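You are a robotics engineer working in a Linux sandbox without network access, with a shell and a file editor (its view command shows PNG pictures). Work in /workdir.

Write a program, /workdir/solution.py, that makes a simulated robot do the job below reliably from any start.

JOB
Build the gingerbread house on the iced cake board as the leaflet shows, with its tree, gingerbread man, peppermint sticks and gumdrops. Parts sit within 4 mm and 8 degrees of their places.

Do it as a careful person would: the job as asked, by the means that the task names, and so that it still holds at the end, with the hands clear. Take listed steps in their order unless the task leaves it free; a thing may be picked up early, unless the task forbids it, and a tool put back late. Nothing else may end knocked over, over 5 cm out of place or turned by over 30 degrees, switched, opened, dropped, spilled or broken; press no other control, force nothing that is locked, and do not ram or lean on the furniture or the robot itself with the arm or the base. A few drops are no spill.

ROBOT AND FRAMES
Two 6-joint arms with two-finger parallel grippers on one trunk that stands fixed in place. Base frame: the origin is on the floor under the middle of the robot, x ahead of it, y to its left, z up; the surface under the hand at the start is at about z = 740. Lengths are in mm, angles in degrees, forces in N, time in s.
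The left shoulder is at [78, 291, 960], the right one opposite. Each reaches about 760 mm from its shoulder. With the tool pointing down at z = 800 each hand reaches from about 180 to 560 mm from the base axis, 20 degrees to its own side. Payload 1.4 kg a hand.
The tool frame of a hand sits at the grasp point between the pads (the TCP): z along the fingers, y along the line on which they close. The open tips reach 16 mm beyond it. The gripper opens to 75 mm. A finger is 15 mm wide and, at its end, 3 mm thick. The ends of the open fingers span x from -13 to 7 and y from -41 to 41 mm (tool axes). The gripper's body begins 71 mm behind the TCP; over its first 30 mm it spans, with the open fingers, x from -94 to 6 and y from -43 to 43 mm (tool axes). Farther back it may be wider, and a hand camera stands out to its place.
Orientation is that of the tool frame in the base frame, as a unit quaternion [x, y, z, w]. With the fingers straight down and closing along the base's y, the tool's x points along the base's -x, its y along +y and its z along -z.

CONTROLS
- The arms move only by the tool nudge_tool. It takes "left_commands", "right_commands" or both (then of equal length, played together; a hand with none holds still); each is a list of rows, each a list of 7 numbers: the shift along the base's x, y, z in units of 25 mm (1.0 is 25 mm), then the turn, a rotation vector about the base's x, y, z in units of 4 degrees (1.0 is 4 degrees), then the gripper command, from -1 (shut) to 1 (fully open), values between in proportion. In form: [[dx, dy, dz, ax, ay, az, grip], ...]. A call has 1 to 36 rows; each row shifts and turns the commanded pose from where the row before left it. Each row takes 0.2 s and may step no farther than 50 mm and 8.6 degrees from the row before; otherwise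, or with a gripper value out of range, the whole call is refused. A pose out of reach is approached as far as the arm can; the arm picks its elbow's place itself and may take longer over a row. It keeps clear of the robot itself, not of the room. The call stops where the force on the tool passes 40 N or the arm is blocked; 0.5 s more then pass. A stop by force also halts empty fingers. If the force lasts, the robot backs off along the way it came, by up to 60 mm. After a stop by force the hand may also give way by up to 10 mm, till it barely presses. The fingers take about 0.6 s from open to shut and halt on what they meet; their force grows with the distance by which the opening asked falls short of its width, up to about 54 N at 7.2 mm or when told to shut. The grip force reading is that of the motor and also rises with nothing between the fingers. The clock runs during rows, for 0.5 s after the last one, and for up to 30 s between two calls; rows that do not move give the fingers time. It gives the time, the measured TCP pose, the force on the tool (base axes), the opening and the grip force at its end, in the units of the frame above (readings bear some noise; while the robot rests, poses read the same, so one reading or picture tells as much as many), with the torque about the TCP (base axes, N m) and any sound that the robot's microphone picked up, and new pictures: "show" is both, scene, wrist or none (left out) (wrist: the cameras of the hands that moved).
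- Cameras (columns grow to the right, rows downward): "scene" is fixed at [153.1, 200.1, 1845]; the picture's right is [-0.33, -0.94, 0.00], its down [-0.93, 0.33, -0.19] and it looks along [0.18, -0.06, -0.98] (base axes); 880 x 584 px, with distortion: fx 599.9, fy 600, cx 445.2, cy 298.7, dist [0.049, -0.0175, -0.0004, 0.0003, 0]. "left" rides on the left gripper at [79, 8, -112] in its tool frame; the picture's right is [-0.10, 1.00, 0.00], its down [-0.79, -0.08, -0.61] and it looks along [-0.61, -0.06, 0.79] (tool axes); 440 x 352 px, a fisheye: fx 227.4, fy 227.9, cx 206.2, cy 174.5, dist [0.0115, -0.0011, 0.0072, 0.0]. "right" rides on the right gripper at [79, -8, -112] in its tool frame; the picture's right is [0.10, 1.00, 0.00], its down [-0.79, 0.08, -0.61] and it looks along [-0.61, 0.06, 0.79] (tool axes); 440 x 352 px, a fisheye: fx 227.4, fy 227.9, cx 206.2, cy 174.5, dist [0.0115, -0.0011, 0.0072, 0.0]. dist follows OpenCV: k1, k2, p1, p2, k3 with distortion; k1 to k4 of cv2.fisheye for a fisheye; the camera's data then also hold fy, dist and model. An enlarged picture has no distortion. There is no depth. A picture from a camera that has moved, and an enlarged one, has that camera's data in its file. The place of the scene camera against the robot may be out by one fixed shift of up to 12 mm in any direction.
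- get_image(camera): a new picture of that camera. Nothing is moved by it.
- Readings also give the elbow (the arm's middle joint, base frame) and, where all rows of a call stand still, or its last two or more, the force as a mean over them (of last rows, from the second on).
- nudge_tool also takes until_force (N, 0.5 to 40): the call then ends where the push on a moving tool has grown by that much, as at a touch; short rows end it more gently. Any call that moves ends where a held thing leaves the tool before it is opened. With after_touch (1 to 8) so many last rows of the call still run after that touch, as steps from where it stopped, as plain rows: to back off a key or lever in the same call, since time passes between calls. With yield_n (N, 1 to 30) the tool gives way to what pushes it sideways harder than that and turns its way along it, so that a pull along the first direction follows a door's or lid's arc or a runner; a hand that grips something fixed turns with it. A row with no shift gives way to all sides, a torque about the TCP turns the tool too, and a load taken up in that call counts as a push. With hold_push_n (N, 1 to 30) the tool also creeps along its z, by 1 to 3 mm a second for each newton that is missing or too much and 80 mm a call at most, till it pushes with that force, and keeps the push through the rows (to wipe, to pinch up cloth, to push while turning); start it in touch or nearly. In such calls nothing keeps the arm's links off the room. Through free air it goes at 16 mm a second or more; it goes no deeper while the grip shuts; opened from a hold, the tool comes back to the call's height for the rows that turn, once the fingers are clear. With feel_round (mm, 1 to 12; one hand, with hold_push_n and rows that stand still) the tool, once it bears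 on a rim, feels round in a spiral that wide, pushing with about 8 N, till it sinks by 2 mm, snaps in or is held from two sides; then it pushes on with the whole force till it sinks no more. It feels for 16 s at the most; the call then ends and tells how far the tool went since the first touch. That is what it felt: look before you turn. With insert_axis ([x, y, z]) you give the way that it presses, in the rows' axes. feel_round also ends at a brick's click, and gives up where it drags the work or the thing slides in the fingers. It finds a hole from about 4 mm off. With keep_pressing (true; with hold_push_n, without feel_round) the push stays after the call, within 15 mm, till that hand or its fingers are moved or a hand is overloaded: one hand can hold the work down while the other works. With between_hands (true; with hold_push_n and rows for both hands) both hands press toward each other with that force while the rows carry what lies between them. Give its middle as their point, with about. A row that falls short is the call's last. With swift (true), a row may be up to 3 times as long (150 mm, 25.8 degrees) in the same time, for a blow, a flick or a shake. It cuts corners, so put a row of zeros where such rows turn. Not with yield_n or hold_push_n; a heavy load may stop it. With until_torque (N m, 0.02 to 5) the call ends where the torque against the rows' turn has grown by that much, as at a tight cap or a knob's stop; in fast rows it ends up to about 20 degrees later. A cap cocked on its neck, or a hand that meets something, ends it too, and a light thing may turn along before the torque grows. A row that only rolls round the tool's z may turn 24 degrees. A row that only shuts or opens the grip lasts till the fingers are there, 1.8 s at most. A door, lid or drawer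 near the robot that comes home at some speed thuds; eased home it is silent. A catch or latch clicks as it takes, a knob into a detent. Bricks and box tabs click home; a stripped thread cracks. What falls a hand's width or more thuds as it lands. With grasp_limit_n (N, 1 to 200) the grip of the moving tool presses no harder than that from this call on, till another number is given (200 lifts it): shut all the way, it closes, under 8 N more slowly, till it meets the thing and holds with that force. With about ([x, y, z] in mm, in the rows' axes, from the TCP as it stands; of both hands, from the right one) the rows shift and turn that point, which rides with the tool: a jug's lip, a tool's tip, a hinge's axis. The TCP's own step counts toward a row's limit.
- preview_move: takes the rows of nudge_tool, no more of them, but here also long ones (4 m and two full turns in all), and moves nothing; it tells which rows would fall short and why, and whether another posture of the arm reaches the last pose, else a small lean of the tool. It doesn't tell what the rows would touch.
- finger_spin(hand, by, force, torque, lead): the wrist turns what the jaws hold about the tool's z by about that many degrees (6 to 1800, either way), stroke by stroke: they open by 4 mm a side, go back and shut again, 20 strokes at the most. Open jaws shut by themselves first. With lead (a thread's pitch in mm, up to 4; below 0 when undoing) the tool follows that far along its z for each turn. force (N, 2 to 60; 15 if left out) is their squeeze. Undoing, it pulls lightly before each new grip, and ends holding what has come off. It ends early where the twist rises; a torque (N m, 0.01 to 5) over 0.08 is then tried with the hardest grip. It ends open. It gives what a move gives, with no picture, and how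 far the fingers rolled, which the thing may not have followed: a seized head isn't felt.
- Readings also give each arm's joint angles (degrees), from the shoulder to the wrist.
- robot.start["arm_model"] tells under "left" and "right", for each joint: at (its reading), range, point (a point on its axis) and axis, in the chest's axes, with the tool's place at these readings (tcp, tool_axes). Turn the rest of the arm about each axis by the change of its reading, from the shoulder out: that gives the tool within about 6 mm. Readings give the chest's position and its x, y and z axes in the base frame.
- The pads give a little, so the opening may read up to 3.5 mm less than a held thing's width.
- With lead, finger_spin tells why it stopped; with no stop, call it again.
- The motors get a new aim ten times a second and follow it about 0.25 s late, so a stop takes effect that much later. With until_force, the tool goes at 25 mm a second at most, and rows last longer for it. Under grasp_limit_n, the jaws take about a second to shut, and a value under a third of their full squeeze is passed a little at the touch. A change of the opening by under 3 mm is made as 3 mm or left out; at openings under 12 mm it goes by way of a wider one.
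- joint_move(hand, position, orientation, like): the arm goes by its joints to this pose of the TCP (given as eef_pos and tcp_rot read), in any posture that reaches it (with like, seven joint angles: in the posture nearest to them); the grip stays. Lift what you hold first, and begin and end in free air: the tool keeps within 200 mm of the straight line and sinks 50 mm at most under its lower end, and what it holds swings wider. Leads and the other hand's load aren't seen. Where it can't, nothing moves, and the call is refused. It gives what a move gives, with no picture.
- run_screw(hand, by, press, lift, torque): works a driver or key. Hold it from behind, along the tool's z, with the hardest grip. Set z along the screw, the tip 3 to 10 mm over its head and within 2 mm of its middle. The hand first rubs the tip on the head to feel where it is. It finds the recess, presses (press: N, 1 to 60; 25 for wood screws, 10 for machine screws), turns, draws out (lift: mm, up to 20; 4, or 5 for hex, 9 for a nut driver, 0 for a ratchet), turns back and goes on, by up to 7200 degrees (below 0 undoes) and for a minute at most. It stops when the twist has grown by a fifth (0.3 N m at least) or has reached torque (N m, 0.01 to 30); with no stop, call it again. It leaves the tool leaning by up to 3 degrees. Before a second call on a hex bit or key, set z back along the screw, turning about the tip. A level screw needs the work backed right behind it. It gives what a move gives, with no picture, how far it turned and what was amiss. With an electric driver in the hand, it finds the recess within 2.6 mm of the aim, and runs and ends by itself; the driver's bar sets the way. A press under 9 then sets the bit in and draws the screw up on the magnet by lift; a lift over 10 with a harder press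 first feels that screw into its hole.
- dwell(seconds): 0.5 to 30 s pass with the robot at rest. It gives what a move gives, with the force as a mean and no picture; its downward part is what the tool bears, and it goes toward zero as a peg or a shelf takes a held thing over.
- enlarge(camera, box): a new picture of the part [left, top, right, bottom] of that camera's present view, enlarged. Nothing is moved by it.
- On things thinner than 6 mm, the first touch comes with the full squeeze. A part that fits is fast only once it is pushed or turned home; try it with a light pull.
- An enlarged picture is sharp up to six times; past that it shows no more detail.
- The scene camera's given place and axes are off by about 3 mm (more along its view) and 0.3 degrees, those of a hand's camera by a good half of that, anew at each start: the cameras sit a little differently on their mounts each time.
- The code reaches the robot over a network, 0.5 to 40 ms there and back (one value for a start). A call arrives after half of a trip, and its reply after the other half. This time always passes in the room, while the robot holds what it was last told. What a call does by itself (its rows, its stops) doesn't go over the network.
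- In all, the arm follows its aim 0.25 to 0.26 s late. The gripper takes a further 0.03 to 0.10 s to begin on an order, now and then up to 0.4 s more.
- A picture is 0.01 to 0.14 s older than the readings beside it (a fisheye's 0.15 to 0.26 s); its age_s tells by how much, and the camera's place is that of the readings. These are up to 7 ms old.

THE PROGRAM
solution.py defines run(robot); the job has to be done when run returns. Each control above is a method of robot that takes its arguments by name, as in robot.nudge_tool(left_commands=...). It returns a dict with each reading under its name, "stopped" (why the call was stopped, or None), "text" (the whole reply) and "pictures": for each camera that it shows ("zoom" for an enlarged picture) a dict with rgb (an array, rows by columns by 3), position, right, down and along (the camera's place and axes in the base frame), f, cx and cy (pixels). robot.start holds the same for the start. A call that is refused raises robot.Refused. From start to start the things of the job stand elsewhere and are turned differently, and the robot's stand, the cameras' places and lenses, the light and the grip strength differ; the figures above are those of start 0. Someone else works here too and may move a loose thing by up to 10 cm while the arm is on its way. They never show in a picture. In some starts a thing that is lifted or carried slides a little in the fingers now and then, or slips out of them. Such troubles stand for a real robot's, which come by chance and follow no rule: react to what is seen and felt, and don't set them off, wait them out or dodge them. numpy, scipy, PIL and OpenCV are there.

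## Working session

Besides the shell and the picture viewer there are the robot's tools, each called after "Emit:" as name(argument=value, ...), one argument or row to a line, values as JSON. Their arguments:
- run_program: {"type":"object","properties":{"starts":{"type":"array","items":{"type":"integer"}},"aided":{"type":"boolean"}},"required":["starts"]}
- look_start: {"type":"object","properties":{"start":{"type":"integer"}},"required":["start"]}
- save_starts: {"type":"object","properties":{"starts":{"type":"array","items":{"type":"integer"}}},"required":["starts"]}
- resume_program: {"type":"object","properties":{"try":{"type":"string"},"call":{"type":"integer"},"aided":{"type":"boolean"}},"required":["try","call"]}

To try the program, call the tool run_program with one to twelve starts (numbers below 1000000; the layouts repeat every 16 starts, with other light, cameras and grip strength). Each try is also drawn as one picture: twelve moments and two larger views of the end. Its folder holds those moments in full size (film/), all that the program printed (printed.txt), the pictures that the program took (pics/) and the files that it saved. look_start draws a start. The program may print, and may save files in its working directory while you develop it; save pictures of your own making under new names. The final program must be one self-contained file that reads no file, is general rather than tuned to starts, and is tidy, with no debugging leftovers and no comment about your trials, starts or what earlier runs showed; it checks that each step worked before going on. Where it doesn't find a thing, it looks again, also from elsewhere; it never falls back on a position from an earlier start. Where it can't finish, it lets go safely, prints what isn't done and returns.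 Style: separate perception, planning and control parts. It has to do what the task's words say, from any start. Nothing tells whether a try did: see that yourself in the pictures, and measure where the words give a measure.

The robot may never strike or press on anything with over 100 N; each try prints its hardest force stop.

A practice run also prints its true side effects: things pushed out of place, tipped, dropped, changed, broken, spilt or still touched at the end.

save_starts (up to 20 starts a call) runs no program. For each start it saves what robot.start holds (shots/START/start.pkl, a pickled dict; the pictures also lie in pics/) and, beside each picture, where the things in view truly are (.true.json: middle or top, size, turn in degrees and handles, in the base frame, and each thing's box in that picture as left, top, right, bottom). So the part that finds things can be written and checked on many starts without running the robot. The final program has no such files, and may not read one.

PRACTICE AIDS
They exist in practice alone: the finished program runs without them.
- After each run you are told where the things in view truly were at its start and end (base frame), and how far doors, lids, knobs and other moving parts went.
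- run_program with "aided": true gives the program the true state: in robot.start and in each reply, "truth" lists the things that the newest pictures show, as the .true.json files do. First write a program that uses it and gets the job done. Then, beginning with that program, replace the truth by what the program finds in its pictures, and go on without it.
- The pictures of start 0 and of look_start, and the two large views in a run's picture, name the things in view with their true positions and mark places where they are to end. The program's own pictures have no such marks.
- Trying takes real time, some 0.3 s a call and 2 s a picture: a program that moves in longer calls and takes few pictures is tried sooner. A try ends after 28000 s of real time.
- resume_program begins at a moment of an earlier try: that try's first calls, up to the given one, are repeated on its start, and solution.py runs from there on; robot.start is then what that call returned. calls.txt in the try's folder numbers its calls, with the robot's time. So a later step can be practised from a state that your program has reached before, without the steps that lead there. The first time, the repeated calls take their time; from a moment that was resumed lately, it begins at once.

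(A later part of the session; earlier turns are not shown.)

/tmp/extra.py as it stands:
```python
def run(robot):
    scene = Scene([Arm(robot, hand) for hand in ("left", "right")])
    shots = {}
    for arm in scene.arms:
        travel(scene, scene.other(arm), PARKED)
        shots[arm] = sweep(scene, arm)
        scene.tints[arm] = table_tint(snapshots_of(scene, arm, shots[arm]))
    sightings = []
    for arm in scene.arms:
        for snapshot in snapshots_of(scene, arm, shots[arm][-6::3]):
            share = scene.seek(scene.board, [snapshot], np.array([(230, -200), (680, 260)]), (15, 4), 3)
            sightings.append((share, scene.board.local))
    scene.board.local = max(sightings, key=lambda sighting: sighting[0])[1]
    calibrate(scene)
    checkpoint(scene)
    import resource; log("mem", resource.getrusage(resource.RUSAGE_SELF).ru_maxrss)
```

```bash
cd /workdir/dev; wc src/*; cat build.py
```

```text
   188    879   7135 src/a_geometry.py
   158   1268   8848 src/b_kit.py
    32    255   1739 src/c_hand.py
   261   1701  14007 src/d_vision.py
   123    836   7116 src/e_search.py
    86    585   4379 src/f_kinematics.py
   245   1440  12844 src/g_arm.py
   158   1013   8668 src/h_scene.py
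   173   1103   9658 src/i_space.py
   211   1551  11345 src/j_plan.py
   158    893   7893 src/k_moves.py
   474   2696  23835 src/l_handle.py
   114    479   4548 src/m_job.py
  2381  14699 122015 total
"""build.py [final | extra.py]: joins src/*.py into /workdir/solution.py"""
import sys,glob,re
arg=sys.argv[1] if len(sys.argv)>1 else ''
parts=[]
for f in sorted(glob.glob('/workdir/dev/src/?_*.py')):
    s=open(f).read(); s=re.sub(r'^from [a-z]_\w+ import \*\n+','',s,flags=re.M); parts.append(s.strip('\n'))
s='\n\n\n'.join(parts)+'\n'
if arg=='final':
    s=re.sub(r'^\s*log\(.*\n','',s,flags=re.M); s=re.sub(r'^.*# DEV\n','',s,flags=re.M)
else:
    if arg: s+='\n\n'+open(arg).read()
    s+=open('/workdir/dev/recorder.py').read()
open('/workdir/solution.py','w').write(s); compile(s,'solution.py','exec'); print(len(s.splitlines()),'lines')
```

```bash
cd /workdir/dev; cat src/l_handle.py
```

```text
from k_moves import *

# ======================================================================================
# Control: taking a part and setting it in its place
# ======================================================================================

# How hard (N) parts are held; the cookies that are taken by their faces bear more.
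SQUEEZE, FACE_SQUEEZE = {"roof": 3, "chimney": 5, "stick": 5, "lower tree half": 3, "upper tree half": 3}, 14
LIGHT_SQUEEZE = 3
# How closely (mm) a part is lined up before it goes past a catch, and the shifts tried when it is caught all the same.
LINED_UP, USUALLY_LINED_UP = {"roof": 0.8, "window gable": 1.1, "doorway gable": 1.1, "upper tree half": 1.1}, 1.6
SHIFTS = 0, 0, 1.2, -1.2, 0.6, -0.6, 2.2, -2.2
# How much of its outline has to show for a site, and for a part that has been let go.
LEAST_SITE_SHARE, SHOWS, SHOWS_WELL = 0.4, 0.33, 0.5
# How far a part may be off its place, and the leans at which a cookie that has toppled rests on the icing.
OFF_MM, OFF_DEGREES, TOPPLED = 3.8, 7.0, (34, -34)
PINCHES = np.linspace(0.94, 1.0, 5)


class Lost(Trouble):
    """A thing is not where it was thought to be."""

    def __init__(self, thing):
        super().__init__(f"lost sight of the {thing.name}")
        self.thing = thing


class Fallen(Lost):
    """A part has left the hand, or its place."""


def corners(thing):
    """The corners of a thing's box, in its own frame."""
    points = thing.mesh.triangles.reshape(-1, 3)
    return np.array(list(product(*zip(points.min(axis=0), points.max(axis=0)))))


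def spread_in_hand(arm, mm, degrees):
    """How far a held part may have slid, in its own axes: along the pads, and round the line between them."""
    closing = np.abs(arm.held.local[1, :3])
    return np.r_[np.hypot(mm * (1 - closing ** 2), 0.5), np.hypot(degrees * closing, 1.0)]


def hover_height(scene, arm, T, direction, least):
    """The least height over a tool pose at which the arm has room to settle."""
    space, load = Space(scene, arm, other_postures=[]), load_of(arm)
    heights, rooms = least + np.arange(0, 45, 4.0), []
    for posture in arm.linkage.posture(raised(T, heights, direction)):
        reached = within_limits(arm, posture, 0.4)
        way = np.linspace(posture, arm.run_up(posture, -direction), 4) if reached else None
        rooms.append(space.clearance(way, max(arm.gap, arm.opening), load).min() if reached else -FAR)
    return heights[np.argmax(np.minimum(rooms, 3.0))]


def standoff(scene, arm, T, direction, heights, room=10.0):
    """A posture at the first of these heights over a tool pose that has room; else drawn back from it."""
    drawn_back = arm.linkage.nearest(T, arm.posture) - np.radians([[0, a + 0.09 * heights[0], 0, 0, 0, 0] for a in (2, 5, 9)])
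    postures = arm.linkage.posture(raised(T, [*heights, heights[0] + 20], direction))
    postures = np.vstack([postures[within_limits(arm, postures, 0.4)], drawn_back])
    rooms = Space(scene, arm, other_postures=[]).clearance(postures, max(arm.gap, arm.opening), load_of(arm))
    return postures[np.argmax(np.minimum(rooms, room))]


def look_at_loose(scene, arm, part, mm, degrees, least):
    """Corrects where the hand is against a part that it is to take; at least this share of the outline has to show."""
    root = part.chain()[-1]
    around = apply(part.world, corners(part))
    view = arm.close_up(np.vstack([around + (30, 30, 0), around - (30, 30, 0)]))
    family, before, started = scene.family(root), root.local, arm.tool.local
    if mm > 8 and root.name == "chimney":
        scene.seek(root, [scene.snapshot(arm, view)], before[:2, 3] + [(-25,), (25,)], count=3)
    free = {arm.tool: HAND_SPREAD * (1.6 if mm > 8 else 1), root: standing(mm, degrees)}
    fit = best_fit([view], family, scene.near(part.position), free, 0.65 * (mm > 3))
    log("  look", part.name, fit.support(family), fit.support([part]), "hand", pose_twist(inverse(started) @ arm.tool.local)[:3], "thing", pose_twist(inverse(before) @ root.local)[:2], round(yaw_of(inverse(before) @ root.local), 1))
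    show(fit, [view])  # DEV
    if fit.support(family)[1] < least:
        root.local, arm.tool.local = before, started
        raise Lost(root)
    arm.adopt_tool_pose()


def hover_over(scene, transfer, least):
    """Brings the open hand to rest just over its grip on a part, looking on the way; gives the height."""
    arm, part = transfer.arm, transfer.part
    arm.opening = transfer.grasp.width + transfer.margin
    for heights, mm, degrees in (((100, 85, 70), 12, 8), ((45, 35), 5, 3)):
        travel(scene, arm, standoff(scene, arm, transfer.pick_pose(), part.upright, heights), -part.upright)
        look_at_loose(scene, arm, part, mm, degrees, least)
        if not within_limits(arm, arm.linkage.posture(transfer.pick_pose()), 0.2):
            raise Trouble(f"the {part.name} is out of this grip's reach")
    height = hover_height(scene, arm, transfer.pick_pose(), part.upright, 10)
    for tries in range(5):
        arm.close_in(transfer.pick_pose(height), -part.upright)
        look_at_loose(scene, arm, part, 2, 1.5, least)
        miss = pose_twist(inverse(transfer.pick_pose(height)) @ arm.tool.world)
        log("  hover", height, miss[:3], np.degrees(miss[3:]))
        if abs(miss[1]) < 2 + 0.4 * tries and np.linalg.norm(miss[:3]) < 4 + tries and np.linalg.norm(miss[3:]) < 0.04 + 0.01 * tries:
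            return height
    raise Trouble(f"the hand does not come to rest over the {part.name}")


def shut(arm, part, width):
    """Shuts the fingers on a part; they try again where they have overshot on a roof, which they would pinch."""
    limit = FACE_SQUEEZE if width == COOKIE else SQUEEZE.get(part.name, LIGHT_SQUEEZE)
    for tries in range(3):
        if tries:
            arm.grip(width + 6, 1)
        arm.grip(0, grasp_limit_n=limit)
        log("  gripped", arm.gap, arm.squeeze)
        if part.name != "roof" or arm.squeeze < 2 * limit:
            return


def take_hold(scene, transfer, least):
    """Grips a part where it stands; a look in which less than this share of the outline shows means that it has been moved."""
    arm, part, grasp = transfer.arm, transfer.part, transfer.grasp
    height = hover_over(scene, transfer, least)
    arm.creep(transfer.pick_pose(height), transfer.pick_pose())
    look_at_loose(scene, arm, part, 1, 1, 0.6 * least)
    miss = pose_twist(inverse(transfer.pick_pose()) @ arm.tool.world)[:3]
    log("  down", miss, arm.gap, arm.squeeze)
    if np.linalg.norm(miss) > 5:
        raise Lost(part.chain()[-1])
    shut(arm, part, grasp.width)
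    if abs(arm.gap - grasp.width + 1) > 3.5 or arm.squeeze < 0.5:
        raise Lost(part.chain()[-1])


def pick(scene, transfer, least):
    """Takes a part and lifts it clear, noting how it could be put back."""
    arm, part, grasp = transfer.arm, transfer.part, transfer.grasp
    take_hold(scene, transfer, least)
    back = parking(scene, part, part.parent, part.local @ turn(X, transfer.lean))
    slide = (inverse(transfer.pick_pose()) @ arm.tool.world)[:3, 3] * (1, 0, 1)
    part.parent, part.local, arm.held = arm.tool, shift(*-slide) @ inverse(grasp.local), part
    transfer.back = Transfer(part, back, arm, grasp, 0, back.places[0])
    if part.name == "roof":
        pinch(part, PINCHES.mean())
    draw_out(arm, part.upright, 14, LIFT_OUT, part.local[:3, 3])
    log("  lifted", arm.gap, arm.squeeze)
    view = arm.close_up(apply(part.world, corners(part)))
    fit = best_fit([view], [part], scene.near(part.position), {part: spread_in_hand(arm, 2, 3)})
    log("  in hand", fit.support([part]), degrees_of(inverse(fit.start[0]) @ part.local))
    show(fit, [view])  # DEV


def holds(arm, transfer):
    return arm.held is transfer.part and arm.gap > transfer.grasp.width - 4.5 and arm.squeeze > 0.3


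def let_go(scene, arm, site):
    """Notes that the part in a hand now stands on a site."""
    part, arm.held = arm.held, None
    part.attach(None if site is scene.ground else site)
    part.mesh = SHAPES[part.name]


def draw_out(arm, direction, carefully, in_all, point=(0, 0, 0)):
    """Moves the hand straight out of a tight place: first by creeping, and then freely."""
    start = arm.tool.world
    arm.creep(start, shift(*(carefully * direction)) @ start, point)
    arm.follow((arm.line(shift(*(in_all * direction)) @ start), 2 * FINE_PACE))


def pinch(part, share):
    """A roof gives in the grip: it gets narrower along the line between the fingers."""
    closing = part.local[1, :3]
    part.squash = pose(np.eye(3) - (1 - share) * np.outer(closing, closing))
    part.mesh = SHAPES[part.name].moved(part.squash)


def measure_pinch(part, views, watched, others, free):
    start, scores = [b.local for b in free], []
    for share in PINCHES:
        pinch(part, share)
        scores.append(Fit(views, watched, others, free, (16, *NARROW)).closeness(part))
        for body, local in zip(free, start):
            body.local = local
    weights = np.maximum(np.array(scores) - 0.75 * max(scores), 0) + 1e-9
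    log("  pinch", np.array(scores) * 100, np.average(PINCHES, weights=weights) * 100)
    pinch(part, np.average(PINCHES, weights=weights))


def look_at_site(scene, site, arms, part, spread, bases=(), pinched=False):
    """Corrects, from one or both hands' cameras, where they, a part and those it is to rest on are against a site."""
    around = apply(part.world, corners(part))
    under = np.c_[around[:, :2], np.full(8, BOARD_TOP)]
    views = [arm.close_up(np.vstack([around, under + (45, 45, 0), under - (45, 45, 0)])) for arm in arms]
    built = [b for b in scene.family(site) if b is not part]
    free = {part: spread, **{arm.tool: HAND_SPREAD for arm in arms}, **{base: (0.5, 0.5, 0.1, 0.3, 0.1, 0.3) for base in bases}}
    if built:
        free[site] = standing(1.0, 0.3) if site is scene.board else standing(3.0, 2.0)
    if pinched:
        measure_pinch(part, views, [part, *built], scene.near(part.position), free)
    fit = best_fit(views, [part, *built], scene.near(part.position), free, 0.35 if part.name in ROUND else 0.6)
    log("  board", [(fit.support(built, a.camera), fit.support([part], a.camera)) for a in arms], "part", degrees_of(inverse(fit.start[0]) @ part.local), "hands", [gap_between(s, a.tool.local) for s, a in zip(fit.start[1:], arms)])
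    show(fit, views)  # DEV
    if built and fit.support(built)[1] < LEAST_SITE_SHARE:
        for body, local in zip(fit.free, fit.start):
            body.local = local
        raise Lost(site)
    for arm in arms:
        arm.adopt_tool_pose()
    return fit


class Setting:
    """Brings a held part over its place, with the other hand watching, and lowers it into its seat."""

    def __init__(self, scene, transfer):
        self.scene, self.transfer, self.arm, self.part = scene, transfer, transfer.arm, transfer.part
        self.eyes, self.entry, self.drop = [self.arm], transfer.step.entry, transfer.step.drop
        self.site = transfer.step.site or scene.board
        self.bases = [b for b in scene.family(scene.board) if b.name in transfer.step.bases and b.name in COOKIES]
        self.trial = np.zeros(2)

    @property
    def place(self):
        return self.site.world @ self.transfer.place

    def astray(self, base):
        """How far the top of a part that this one fits into is off its own place, in this part's axes."""
        top = 0.8 * corners(base)[-1] * Z
        return (apply(base.local, top) - apply(self.scene.places[base], top)) * (1, 1, 0) @ self.transfer.place[:3, :3]

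    def track(self, height):
        """The pose that the part is to have at a height over its seat; on the last stretch it leads its bases back."""
        aside = np.mean([self.astray(base) for base in self.bases] or [np.zeros(3)], axis=0)
        return self.place @ shift(*(np.clip(height / 25, 0, 1) * aside)) @ shift(*self.trial, height)

    def tool_at(self, height):
        return self.track(height) @ inverse(self.part.local)

    @property
    def up(self):
        return unit((self.track(self.entry + 1) - self.track(self.entry))[:3, 3])

    def marks(self):
        """The points of the part that are caught, if it is."""
        return np.zeros((1, 3)) if self.part.name in ROUND else corners(self.part)[::2]

    def heights(self):
        return apply(inverse(self.track(0)) @ self.part.world, self.marks())[:, 2]

    def off_track(self):
        """By how much the worst of the marks is off its way down, along the part's x and y."""
        T = inverse(self.track(self.heights().mean())) @ self.part.world
        return np.abs(apply(T, self.marks()) - self.marks())[:, :2].max(axis=0)

    def look(self, mm, degrees, pinched=False):
        if not holds(self.arm, self.transfer):
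            raise Fallen(self.part)
        look_at_site(self.scene, self.site, self.eyes, self.part, spread_in_hand(self.arm, mm, degrees), self.bases, pinched)

    def watching_postures(self, own_postures):
        """Where the other hand sees the part well, and is clear of this arm in each of its postures."""
        points, normals, _ = surface(self.part.mesh, 12.0)
        T, watcher = self.part.world, self.scene.other(self.arm)
        return watching_postures(self.scene, watcher, apply(T, points), normals @ T[:3, :3].T, other_postures=own_postures)

    def approach(self):
        scene, arm, watcher = self.scene, self.arm, self.scene.other(self.arm)
        travel(scene, arm, standoff(scene, arm, self.tool_at(0), self.up, self.entry + np.array([30, 22, 14])), -self.up)
        with scene.supposing(self.part, None, self.track(self.entry)):
            postures = self.watching_postures([arm.posture, arm.linkage.nearest(self.tool_at(0), arm.posture)])
        self.eyes = [arm, watcher] if travel_to_any(scene, watcher, postures) else [arm]
        self.look(4, 4, self.part.name == "roof")

    def note(self, *what):  # DEV
        log(*what, self.heights(), "off", self.off_track(), "place", degrees_of(inverse(self.place) @ self.part.world), "TRUE", true_place(self.part, self.transfer), "astray", [self.astray(b)[:2] for b in self.bases])

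    def hover(self):
        """Comes to rest over the seat, closely enough for the rest to be made up on the way down."""
        height = hover_height(self.scene, self.arm, self.tool_at(0), self.up, self.entry + 11)
        for tries in range(6):
            self.arm.close_in(self.tool_at(height), -self.up)
            self.look(1, 1)
            miss = pose_twist(inverse(self.track(self.heights().mean())) @ self.part.world)
            self.note("  hover", height)  # DEV
            askew = miss[3:5] if self.part.name in ROUND else miss[3:]
            if np.linalg.norm(miss[:2]) < 2.2 + 0.3 * tries and np.degrees(np.abs(askew).max()) < 0.8 + 0.3 * tries:
                return
        raise Trouble(f"the {self.part.name} does not come to rest over its place")

    def descend(self, height, stall=STALL):
        """Lowers the part to a height over its seat, and looks; tells whether the hand got there."""
        now, arrived = self.heights().mean(), True
        if now > height + 1:
            arrived = self.arm.creep(self.tool_at(now), self.tool_at(height), self.part.local[:3, 3], stall)
            self.look(1, 1.5)
            self.note("  moved", height, arrived)  # DEV
        return arrived

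    def rise(self, height):
        """Lifts the part straight off what holds it up."""
        start, by = self.arm.tool.world, max(height - self.heights().min(), 4)
        self.arm.creep(start, shift(*(by * self.up)) @ start, self.part.local[:3, 3], 2 * STALL)
        self.look(2, 5)
        self.note("  risen")  # DEV

    def lined_up(self, axis, tries):
        miss, within = self.off_track() - 0.15 * tries, LINED_UP.get(self.part.name, USUALLY_LINED_UP)
        return miss[axis] < within and miss[1 - axis] < 2.2

    def sink(self, catch):
        """Lowers the part, pressing lightly; tells whether all its lower corners have come past the catch."""
        for depth in (catch - 5, catch - 7):
            arrived = self.descend(max(depth, 1.5 - self.drop), SOFT_STALL)
            heights = self.heights()
            if heights.max() < max(catch - 3.5, self.drop):
                return True
            if np.ptp(heights) > 3.5 or (not arrived and heights.max() < catch + 2):
                break
        return False

    def get_past(self, catch, axis):
        """Lines the part up just over a catch and takes it past; if it is caught, tries a little to either side."""
        jams = 0
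        for tries in range(12):
            self.trial[axis] = SHIFTS[jams % len(SHIFTS)]
            if catch == self.entry:
                self.hover()
            else:
                self.descend(catch + 12)
            self.descend(catch + 4.5)
            if self.lined_up(axis, tries):
                if self.sink(catch):
                    return
                log("  JAM", self.trial, self.heights())
                jams += 1
            self.rise(catch + (5 if catch == self.entry else 16))
        raise Trouble(f"the {self.part.name} does not go into its place")

    def push_home(self):
        for stall in (SOFT_STALL, STALL):
            self.descend(1.5 - self.drop, stall)
            if self.heights().max() < self.drop:
                return
        if self.heights().max() > self.drop + 2.5:
            raise Trouble(f"the {self.part.name} does not go all the way down")

    def release(self):
        """Lets go in two steps, so that a part that rocks is still kept from falling."""
        scene, arm, part = self.scene, self.arm, self.part
        arm.relax()
        for margin in (PLACE_MARGIN - 3.3, PLACE_MARGIN):
            arm.grip(self.transfer.grasp.width + margin, 2)
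        let_go(scene, arm, self.site)
        if self.transfer.step.site:
            part.local = self.transfer.place
        draw_out(arm, self.place[:3, 2], 24, 45, (0, 0, 10))

    def look_at_rest(self):
        """Finds the part that has been let go, in its place or leaning on the icing; tells whether it shows."""
        part, place = self.part, self.transfer.place
        guesses = [blend(part.local, place, 0.5)] + [place @ shift(z=2) @ turn(X, lean) for lean in TOPPLED if part.name in COOKIES]
        found = []
        for part.local in guesses:
            with suppress(Lost):
                fit = look_at_site(self.scene, self.site, self.eyes, part, (2, 2, 1, 3, 3, 3))
                found.append((fit.support([part])[1], part.local))
                log("  SET", part.name, degrees_of(inverse(place) @ part.local), fit.support([part]), "TRUE", true_place(part, self.transfer))
                if found[-1][0] > SHOWS_WELL:
                    break
        share, part.local = max(found, key=lambda result: result[0], default=(0, guesses[0]))
        return share > SHOWS

    def is_home(self):
        """Whether the part is in its place; the more often it has been set, the less an error of sight is let to count."""
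        part, middle = self.part, shift(*corners(self.part).mean(axis=0))
        miss = pose_twist(inverse(self.transfer.place @ middle) @ part.local @ middle)
        miss[2], miss[5] = max(miss[2], miss[2] / 3), miss[5] * (part.name not in ROUND)
        lenience = 1 + 0.2 * sum(failed[0] is part for failed in self.scene.failed)
        return np.linalg.norm(miss[:3]) < OFF_MM * lenience and np.degrees(np.linalg.norm(miss[3:])) < OFF_DEGREES * lenience

    def check(self):
        """Looks, from other sides too if need be, whether the part has stayed in its place."""
        scene, part, watcher, sightings = self.scene, self.part, self.scene.other(self.arm), 0
        stands = [watcher.posture]
        for _ in range(4):
            if self.look_at_rest():
                sightings += 1
                if self.is_home():
                    scene.places[part] = self.transfer.place
                    return
            if sightings == 2:
                break
            elsewhere = [q for q in self.watching_postures([self.arm.posture]) if np.abs(q - stands).max(axis=1).min() > 0.3]
            if travel_to_any(scene, watcher, elsewhere):
                self.eyes, stands = [self.arm, watcher], [*stands, watcher.posture]
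        raise Trouble(f"the {part.name} is off its place") if sightings else Fallen(part)

    def carry_out(self):
        self.approach()
        try:
            for catch, axis in self.transfer.step.catches:
                self.get_past(catch, axis)
            self.push_home()
        except Trouble:
            if holds(self.arm, self.transfer):
                draw_out(self.arm, self.up, *np.maximum(self.entry - self.heights().min() + np.array([4, 20]), 5), self.part.local[:3, 3])
            raise
        self.release()
        if not self.transfer.step.site:
            self.check()


class RoofSetting(Setting):
    """The gables seldom stand just right for both slots, so a roof comes down aslant and takes one tab after the other."""

    def __init__(self, scene, transfer):
        super().__init__(scene, transfer)
        self.bases.sort(key=lambda gable: (inverse(transfer.place) @ gable.local)[1, 3])
        self.jams, self.low = [0, 0], 0
        self.choose_slant()

    def choose_slant(self):
        """The end that goes first is the one that suits the arm; or else that whose gable is farther off its place."""
        costs = []
        for self.low in (0, 1):
            costs.append(strain(self.arm, self.tool_at(0)) - 0.5 * abs(self.astray(self.bases[self.low])[1]))
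        self.low = int(np.argmin(costs))

    def marks(self):
        return apply(self.part.squash, ROOF_SLOTS)

    def track(self, height):
        gates = ROOF_SLOTS - self.marks() + [self.astray(gable) + SHIFTS[jams % len(SHIFTS)] * Y for gable, jams in zip(self.bases, self.jams)]
        side = 2 * self.low - 1
        aside = gates.mean(axis=0) * (0.5, 1, 0) + (height - TAB_HEIGHT) / SLANT_DROP * side * (gates[1] - gates[0]) / 2 * Y
        return self.place @ shift(*aside[:2], height) @ turn(X, -side * SLANT)

    def heights(self):
        return apply(inverse(self.place) @ self.part.world, self.marks())[:, 2]

    def get_past(self, catch, axis):
        for tries in range(12):
            self.choose_slant()
            self.hover()
            self.descend(catch + 4.5)
            if self.lined_up(axis, tries):
                for end, height in ((self.low, TAB_HEIGHT - 1), (1 - self.low, 0)):
                    self.descend(height, SOFT_STALL)
                    if self.heights()[end] > TAB_HEIGHT - 3:
                        log("  JAM", end, self.low, self.heights())
                        self.jams[end] += 1
                        break
                else:
                    return
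            self.rise(TAB_HEIGHT + 5)
        raise Trouble("a roof does not go over the gables' tabs")

    def push_home(self):
        start = self.arm.tool.world
        self.arm.creep(start, shift(*(-(self.heights().mean() + 2) * self.place[:3, 2])) @ start, self.part.local[:3, 3], SOFT_STALL)


def set_down(scene, transfer):
    on_gables = transfer.part.name == "roof" and transfer.step.bases
    (RoofSetting if on_gables else Setting)(scene, transfer).carry_out()


def draw_board(scene, transfer):
    """Takes the board by a pair of its beads of icing and draws it over the table."""
    arm, board = transfer.arm, scene.board
    take_hold(scene, transfer, 0.5)
    moved = board.world @ transfer.place @ inverse(board.world)
    arm.follow((arm.line(moved @ arm.tool.world), FINE_PACE), **STEADILY)
    board.local = board.local @ transfer.place
    arm.relax()
    arm.grip(transfer.grasp.width + transfer.margin)
    draw_out(arm, Z, 14, 60)
    look_at_loose(scene, arm, board, 12, 8, 0.5)
    log("  drawn", board.local[:2, 3], yaw_of(board.local))
```

```bash
cd /workdir/dev; cat src/g_arm.py src/m_job.py
```

```text
from f_kinematics import *

# ======================================================================================
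# Control: one arm with its hand and camera
# ======================================================================================

ROW_MM, ROW_DEGREES, MOST_ROWS = 25.0, 4.0, 36
TRAVEL_PACE, CAREFUL_PACE, FINE_PACE = 34.0, 12.0, 4.0
# Friction and play leave a joint short of its aim by the same amount only if it always comes from the same side.
USUAL_SIDES = np.array([1, 1, 1, -1, 1, 1])
LEAST_BEND = np.radians(9)
RUN_UP = np.radians([0.9, 0.6, 1.2, 1.2, 1.8, 5.0])
FRICTION, SLACK = np.radians([0.1, 0.4, 0.2, 0.55, 0.25, 0.2]), np.radians(0.15)
MOST_SAG = np.radians([1.5, 2.5, 4.0, 3.5, 2.5, 3.0])
CREEP_STEP, CREEP_GAIN, ARRIVED, CLOSE_ENOUGH = 3.0, 0.5, 0.6, 0.25
# A joint that has to turn faster than this (per mm of the way) cannot be kept from turning back.
BRISK = np.radians(0.06)
# How far the tool may fall behind its aim before it counts as held up; the arm presses with about 0.8 N for each mm.
STALL, SOFT_STALL = 4.5, 2.5
# In a yielding move the arm keeps its elbow steady, and so follows a line more closely.
STEADILY = {"yield_n": 30}


class Trouble(Exception):
    """A step did not go as planned."""


class Stopped(Trouble):
    """The robot stopped a move: the hand has met something, or has lost what it held."""


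class FellShort(Trouble):
    """The robot ended a move at a pose that it cannot or will not reach."""


def pose_in(reading, hand):
    return pose(Rotation.from_quat(reading[hand + "_tcp_rot"]).as_matrix(), reading[hand + "_eef_pos"])


def camera_pose(picture):
    axes = np.array([picture["right"], picture["down"], picture["along"]]).T
    return pose(Rotation.from_matrix(axes).as_matrix(), picture["position"])


class Arm:
    """One arm. Its true posture is the one read + bias; the one read is the one aimed at + sag - friction."""

    def __init__(self, robot, hand):
        self.robot, self.hand, self.linkage = robot, hand, Linkage(robot.start, hand)
        picture = robot.start["pictures"][hand]
        self.aim = pose_in(robot.start, hand)
        self.tool = Body(hand + " hand", self.aim, PALM)
        self.camera = Body(hand + " camera", inverse(self.aim) @ camera_pose(picture), parent=self.tool)
        self.fingers = [Body("finger", np.eye(4), FINGERS[side], self.tool) for side in (1, -1)]
        self.links = [Body("link", np.eye(4), block((-36, -36, -30), (36, 36, length + 20), UNSURE))
                      for length in self.linkage.lengths[:2]]
        self.parts = [self.tool, *self.fingers, *self.links]
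        self.lens = View(picture, self.camera)
        self.offsets, self.bias, self.sag, self.sides = np.zeros((4, 6))
        self.opening, self.held = WIDEST, None
        self._note(robot.start)
        self.wanted = self.read

    def _note(self, reading):
        joints = np.radians(np.array(reading[self.hand + "_joint angles"])[Linkage.JOINTS])
        self.read = self.linkage.nearest(pose_in(reading, self.hand), joints)
        self.gap, self.squeeze = reading[self.hand + "_finger_gap"], reading[self.hand + "_finger_force"]
        for side, finger in zip((1, -1), self.fingers):
            finger.local = shift(y=side * self.gap / 2)
        self.set_bias(self.bias)

    def set_bias(self, bias):
        self.bias = bias
        joints, self.tool.local = self.linkage.frames(self.posture)
        for link, first, last in zip(self.links, joints, joints[1:]):
            along = unit(last - first)
            across = unit(np.cross(Z, along))
            link.local = pose(np.c_[across, np.cross(along, across), along], first)

    def adopt_tool_pose(self):
        """Takes the tool's pose, as pictures have corrected it, for the true one."""
        self.set_bias(self.linkage.nearest(self.tool.local, self.posture) - self.read)

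    @property
    def posture(self):
        return self.read + self.bias

    @property
    def aimed(self):
        return self.linkage.nearest(self.aim, self.read)

    @property
    def limits(self):
        limits = self.linkage.limits + self.offsets[:, None]
        limits[2, 0] = self.linkage.crook + LEAST_BEND + max(self.offsets[2], 0)
        return limits

    def _timed(self, postures, pace):
        """Tool poses, one for each row, along the postures: about pace mm apart, closer at both ends."""
        fine = np.vstack([np.linspace(a, b, 16, endpoint=False) for a, b in zip(postures, postures[1:])] + [postures[-1:]])
        T = self.linkage.tool(fine)
        turns = Rotation.from_matrix(T[1:, :3, :3] @ T[:-1, :3, :3].transpose(0, 2, 1)).magnitude()
        steps = np.maximum(np.linalg.norm(np.diff(T[:, :3, 3], axis=0), axis=1), 270 * turns)
        way = np.r_[0, np.cumsum(steps + 1e-9)]
        count = int(np.ceil(way[-1] / pace + min(way[-1] / pace, 2.0)))
        speed = np.minimum(np.minimum(np.arange(count) + 1, count - np.arange(count)), 3)
        marks = np.cumsum(speed) / speed.sum() * way[-1]
        return list(self.linkage.tool(np.stack([np.interp(marks, way, joint) for joint in fine.T], axis=1)))

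    def _send(self, poses, **options):
        for first in range(0, len(poses), MOST_ROWS):
            line = [self.aim, *poses[first:first + MOST_ROWS]]
            rows = [[*((b[:3, 3] - a[:3, 3]) / ROW_MM).tolist(),
                     *(np.degrees(rot_log(b @ inverse(a))) / ROW_DEGREES).tolist(), 2 * self.opening / WIDEST - 1]
                    for a, b in zip(line, line[1:])]
            try:
                reply = self.robot.nudge_tool(**{self.hand + "_commands": rows}, **options)
            except self.robot.Refused as refusal:
                log("REFUSED", refusal)
                self.wanted = self.read
                raise FellShort(str(refusal)) from refusal
            self._note(reply)
            self.aim = line[-1]
            if reply["stopped"] or "out of reach" in reply["text"]:
                log("INTERRUPTED", self.hand, reply["stopped"], [l for l in reply["text"].split("\n") if "reach" in l])
                self.aim, self.wanted = self.linkage.tool(self.read), self.read
                raise Stopped(reply["stopped"]) if reply["stopped"] else FellShort(f"the {self.hand} arm does not reach")

    def _aims(self, postures):
        """The aims for true postures: each joint is led by its friction, in the way that it turns next."""
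        aims = []
        for posture in np.array(postures) - self.bias:
            self.sides = np.clip(self.sides + (posture - self.wanted) / SLACK, -1, 1)
            aims += [q - self.sag + FRICTION * self.sides for q in (self.wanted, posture)]
            self.wanted = posture
        low, high = self.linkage.limits.T + np.radians([[0.4], [-0.4]])
        low[2] = self.linkage.crook + 0.75 * LEAST_BEND
        return np.clip(aims, low, high)

    def follow(self, *legs, **options):
        """Each leg is (true postures, pace); the arm pauses at the end of each."""
        poses, last = [], self.aimed
        for postures, pace in legs:
            aims = np.vstack([last, self._aims(postures)])
            poses += self._timed(aims, pace)
            poses, last = poses + poses[-1:], aims[-1]
        self._send(poses, **options)

    def line(self, last):
        """True postures along the straight line to a tool pose."""
        postures = [self.wanted + self.bias]
        first = self.linkage.tool(postures[0])
        for share in np.linspace(0, 1, int(gap_between(first, last)[0] / 10) + 2)[1:]:
            postures.append(self.linkage.nearest(blend(first, last, share), postures[-1]))
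        return postures[1:]

    def _onward(self, track, point, step, sides, gain):
        """Turns of the joints, none against its side, that move a point of the tool by a step and towards its track."""
        T, slopes = self.linkage.slopes(self.posture)
        miss = pose_twist(inverse(T @ shift(*point)) @ track @ shift(*point))
        miss[:3] *= max(1 - CLOSE_ENOUGH / (np.linalg.norm(miss[:3]) + 1e-9), 0)
        slopes[:3] += np.cross(slopes[3:].T, point).T
        weights = np.repeat((1, 45), 3)[:, None]
        forward = np.r_[step @ T[:3, :3], 0, 0, 0]
        plain = np.linalg.lstsq(weights * slopes, forward, rcond=None)[0]
        wish = weights[:, 0] * (forward + gain * miss * np.repeat((1, 0.5), 3))
        return sides * nnls(np.vstack([weights * slopes, 10 * np.eye(6)]) * sides, np.r_[wish, 10 * plain])[0]

    def creep(self, first, last, point=(0, 0, 0), stall=STALL):
        """Goes along the line between two true tool poses in short steps, keeping a point of the tool on its track.

        No joint turns back on the way, so that friction and play stay taken up. Tells whether the point arrived; it has
        not if it fell behind by stall.
        """
        start, way = apply(first, point), apply(last, point) - apply(first, point)
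        heading, length = unit(way), np.linalg.norm(way)

        def progress(read):
            return (apply(self.linkage.tool(read + self.bias), point) - start) @ heading

        if progress(self.wanted) < progress(self.read):
            self.wanted = self.read
        rates = self.posture - self.linkage.nearest(shift(*-heading) @ self.tool.world, self.posture)
        sides = np.where(np.where(np.abs(rates) > BRISK, rates, self.sides) < 0, -1, 1)
        while (done := progress(self.read)) < length - ARRIVED:
            behind, step = progress(self.wanted) - done, np.clip(length - done, 1.5, CREEP_STEP)
            if behind > stall:
                return False
            turns = self._onward(blend(first, last, done / length), point, step * heading, sides, CREEP_GAIN * (behind < 2))
            aims = np.array([self.aimed, self._aims([self.wanted + self.bias + turns])[-1]])
            self._send(self._timed(aims, 1.5 * CAREFUL_PACE), **STEADILY)
            miss = apply(self.tool.world, point) - start - progress(self.read) * heading  # DEV
            log("      creep", progress(self.read), progress(self.wanted) - progress(self.read), miss, np.degrees(turns))
            if progress(self.read) - done > 0.7 * step:
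                self._take_stock()
        return True

    def _take_stock(self):
        """Notes how far the joints hang off their aims, now that nothing holds the tool up."""
        self.sag, self.wanted = self.read - self.aimed + FRICTION * self.sides, self.read

    def run_up(self, posture, heading=-Z):
        """The posture from which to come to rest at this one, ready to move on along the heading."""
        T = self.linkage.tool(posture)
        rates = (self.linkage.nearest(shift(*(32 * heading)) @ T, posture) - posture) / 4
        sides = np.where(np.abs(rates) > np.radians(0.05), np.sign(rates), USUAL_SIDES)
        return posture - rates - RUN_UP * sides

    def settle(self, posture, heading=-Z, route=(), **options):
        """Comes to rest at a true posture in free air, by way of the route and a run-up."""
        legs = [([*route, self.run_up(posture, heading)], TRAVEL_PACE), ([posture], 2 * FINE_PACE)]
        self.follow(*legs, **options)
        self._take_stock()
        if np.any(np.abs(self.sag) > MOST_SAG):
            log("RESYNC", self.hand, np.degrees(self.sag))
            self.aim, self.sag = self.linkage.tool(self.read + FRICTION * self.sides), np.zeros(6)

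    def close_in(self, T, heading):
        """Comes to rest at a true tool pose nearby."""
        self.settle(self.linkage.nearest(T, self.posture), heading, **STEADILY)

    def relax(self):
        """Takes the aim back to where the tool is held up, so that it no longer presses."""
        self.wanted, self.sides = self.read, np.zeros(6)
        self._send(self._timed(np.array([self.aimed, self.read - self.sag]), CAREFUL_PACE), **STEADILY)

    def grip(self, opening, rows=3, **options):
        self.opening = float(opening)
        self._send([self.aim] * rows, **options)

    def picture(self, box=None):
        if box is None:
            return View(self.robot.get_image(camera=self.hand)["pictures"][self.hand], self.camera)
        return View(self.robot.enlarge(camera=self.hand, box=[int(v) for v in box])["pictures"]["zoom"], self.camera)

    def close_up(self, points, margin=14, least=84):
        """An enlarged picture of the part of the view that holds these points of the world."""
        pixels = self.lens.pixels(apply(inverse(self.camera.world), points))
        pixels = pixels[np.isfinite(pixels[:, 0])]
        if not len(pixels):
            return self.picture()
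        low, high = (np.clip(p, (50, 0), (370, 205)) for p in (pixels.min(axis=0) - margin, pixels.max(axis=0) + margin))
        half = np.clip((high - low) / 2, least / 2, 115)
        middle = np.clip((low + high) / 2, half, self.lens.size - half)
        return self.picture([*(middle - half), *(middle + half)])
from l_handle import *

# ======================================================================================
# The job: step by step, with other tries where a step fails
# ======================================================================================


def back_off(scene, arm):
    """Lifts a hand straight up, as far as it readily goes."""
    postures = np.array(arm.line(shift(z=60) @ arm.tool.world))
    reached = np.cumprod(within_limits(arm, postures, 0.2)) > 0
    if reached.any():
        arm.follow((postures[reached], CAREFUL_PACE))


def free_hand(scene, transfer):
    """After a failed try: a held part is put back or down, and the hand is opened and lifted. Tells whether it lost one."""
    arm = transfer.arm
    for way in ways_back(scene, transfer) if holds(arm, transfer) else ():
        with suppress(Trouble):
            set_down(scene, way)
            return False
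        if not holds(arm, transfer):
            break
    slipped = bool(arm.held)
    if slipped:
        let_go(scene, arm, scene.ground)
    arm.relax()
    arm.grip(max(transfer.grasp.width + transfer.margin, arm.gap))
    back_off(scene, arm)
    return slipped


def find_fallen(scene, part, seats=()):
    """A part that slips out just over a seat drops into it; of the others, those that land upright can be found again."""
    for seat in seats:
        site = seat.step.site or scene.board
        if site is not scene.ground and gap_between(part.world, site.world @ seat.place)[0] < seat.step.entry + 5:
            part.parent, part.local = site, seat.place
            return
    part.parent, part.local = None, shift(*part.position[:2], TABLE_Z - 200 * (part.name not in STANDING))
    if part.name not in STANDING:
        raise Trouble(f"the {part.name} has fallen")
    search(scene, part)


def attempt(scene, transfer, action):
    """Tells whether the action worked; if not, it leaves things ready for another try."""
    try:
        action()
        return True
    except Trouble as trouble:
        log("TROUBLE", type(trouble).__name__, trouble)
        if free_hand(scene, transfer):
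            find_fallen(scene, transfer.part, (transfer.back, transfer))
        elif isinstance(trouble, Fallen):
            find_fallen(scene, transfer.part)
        elif isinstance(trouble, Lost):
            search(scene, trouble.thing)
        else:
            scene.failed.add((transfer.part, transfer.arm, transfer.grasp))
        return False


def bring_board_near(scene, groups):
    for _ in range(3):
        if scene.places: return  # DEV
        transfer = plan_board_shift(scene, groups)
        if not transfer or attempt(scene, transfer, lambda: draw_board(scene, transfer)):
            return


def build(scene, steps):
    """Does one of the steps, and gives it."""
    for least in (0.5, 0.5, 0.5, 0.45, 0.4, 0.35, 0.3):
        plan = plan_group(scene, steps)
        if not plan:
            raise Trouble(f"the {steps[0].name} is out of reach")
        transfer = plan[0]
        log("PLAN", transfer.part.name, transfer.arm.hand, round(transfer.cost, 1), transfer.lean, transfer.margin, transfer.grasp.local[:3, 2:].T, "RELAY" * (transfer.last is not transfer))
        if attempt(scene, transfer, lambda: (pick(scene, transfer, least), set_down(scene, transfer))) and transfer.step in steps:
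            return transfer.step
    raise Trouble(f"the {steps[0].name} does not stay in its place")


def build_all(scene, groups):
    """Takes the steps that are done out of their groups; a step is left out if one that it builds on is."""
    missing = set()
    for steps in groups:
        try:
            while steps and missing.isdisjoint(steps[0].bases):
                steps.remove(build(scene, steps))
        except Trouble as trouble:
            log("GIVEN UP", trouble)
            print("Giving up a step:", trouble)
        missing.update(step.name for step in steps)


def run(robot):
    scene, groups = Scene([Arm(robot, hand) for hand in ("left", "right")]), leaflet()
    try:
        survey(scene)
        groups = leaflet()  # DEV
        bring_board_near(scene, groups)
        build_all(scene, groups)
    except Trouble as trouble:
        log("STOPPED", trouble)
        print("Stopping:", trouble)
    for arm in scene.arms:
        with suppress(Trouble):
            travel(scene, arm, PARKED)
    undone = [step.name for steps in groups for step in steps]
    log("DONE", undone, true_all(scene))
    print("Not done: " + ", ".join(undone) if undone else "The house is built.")
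```

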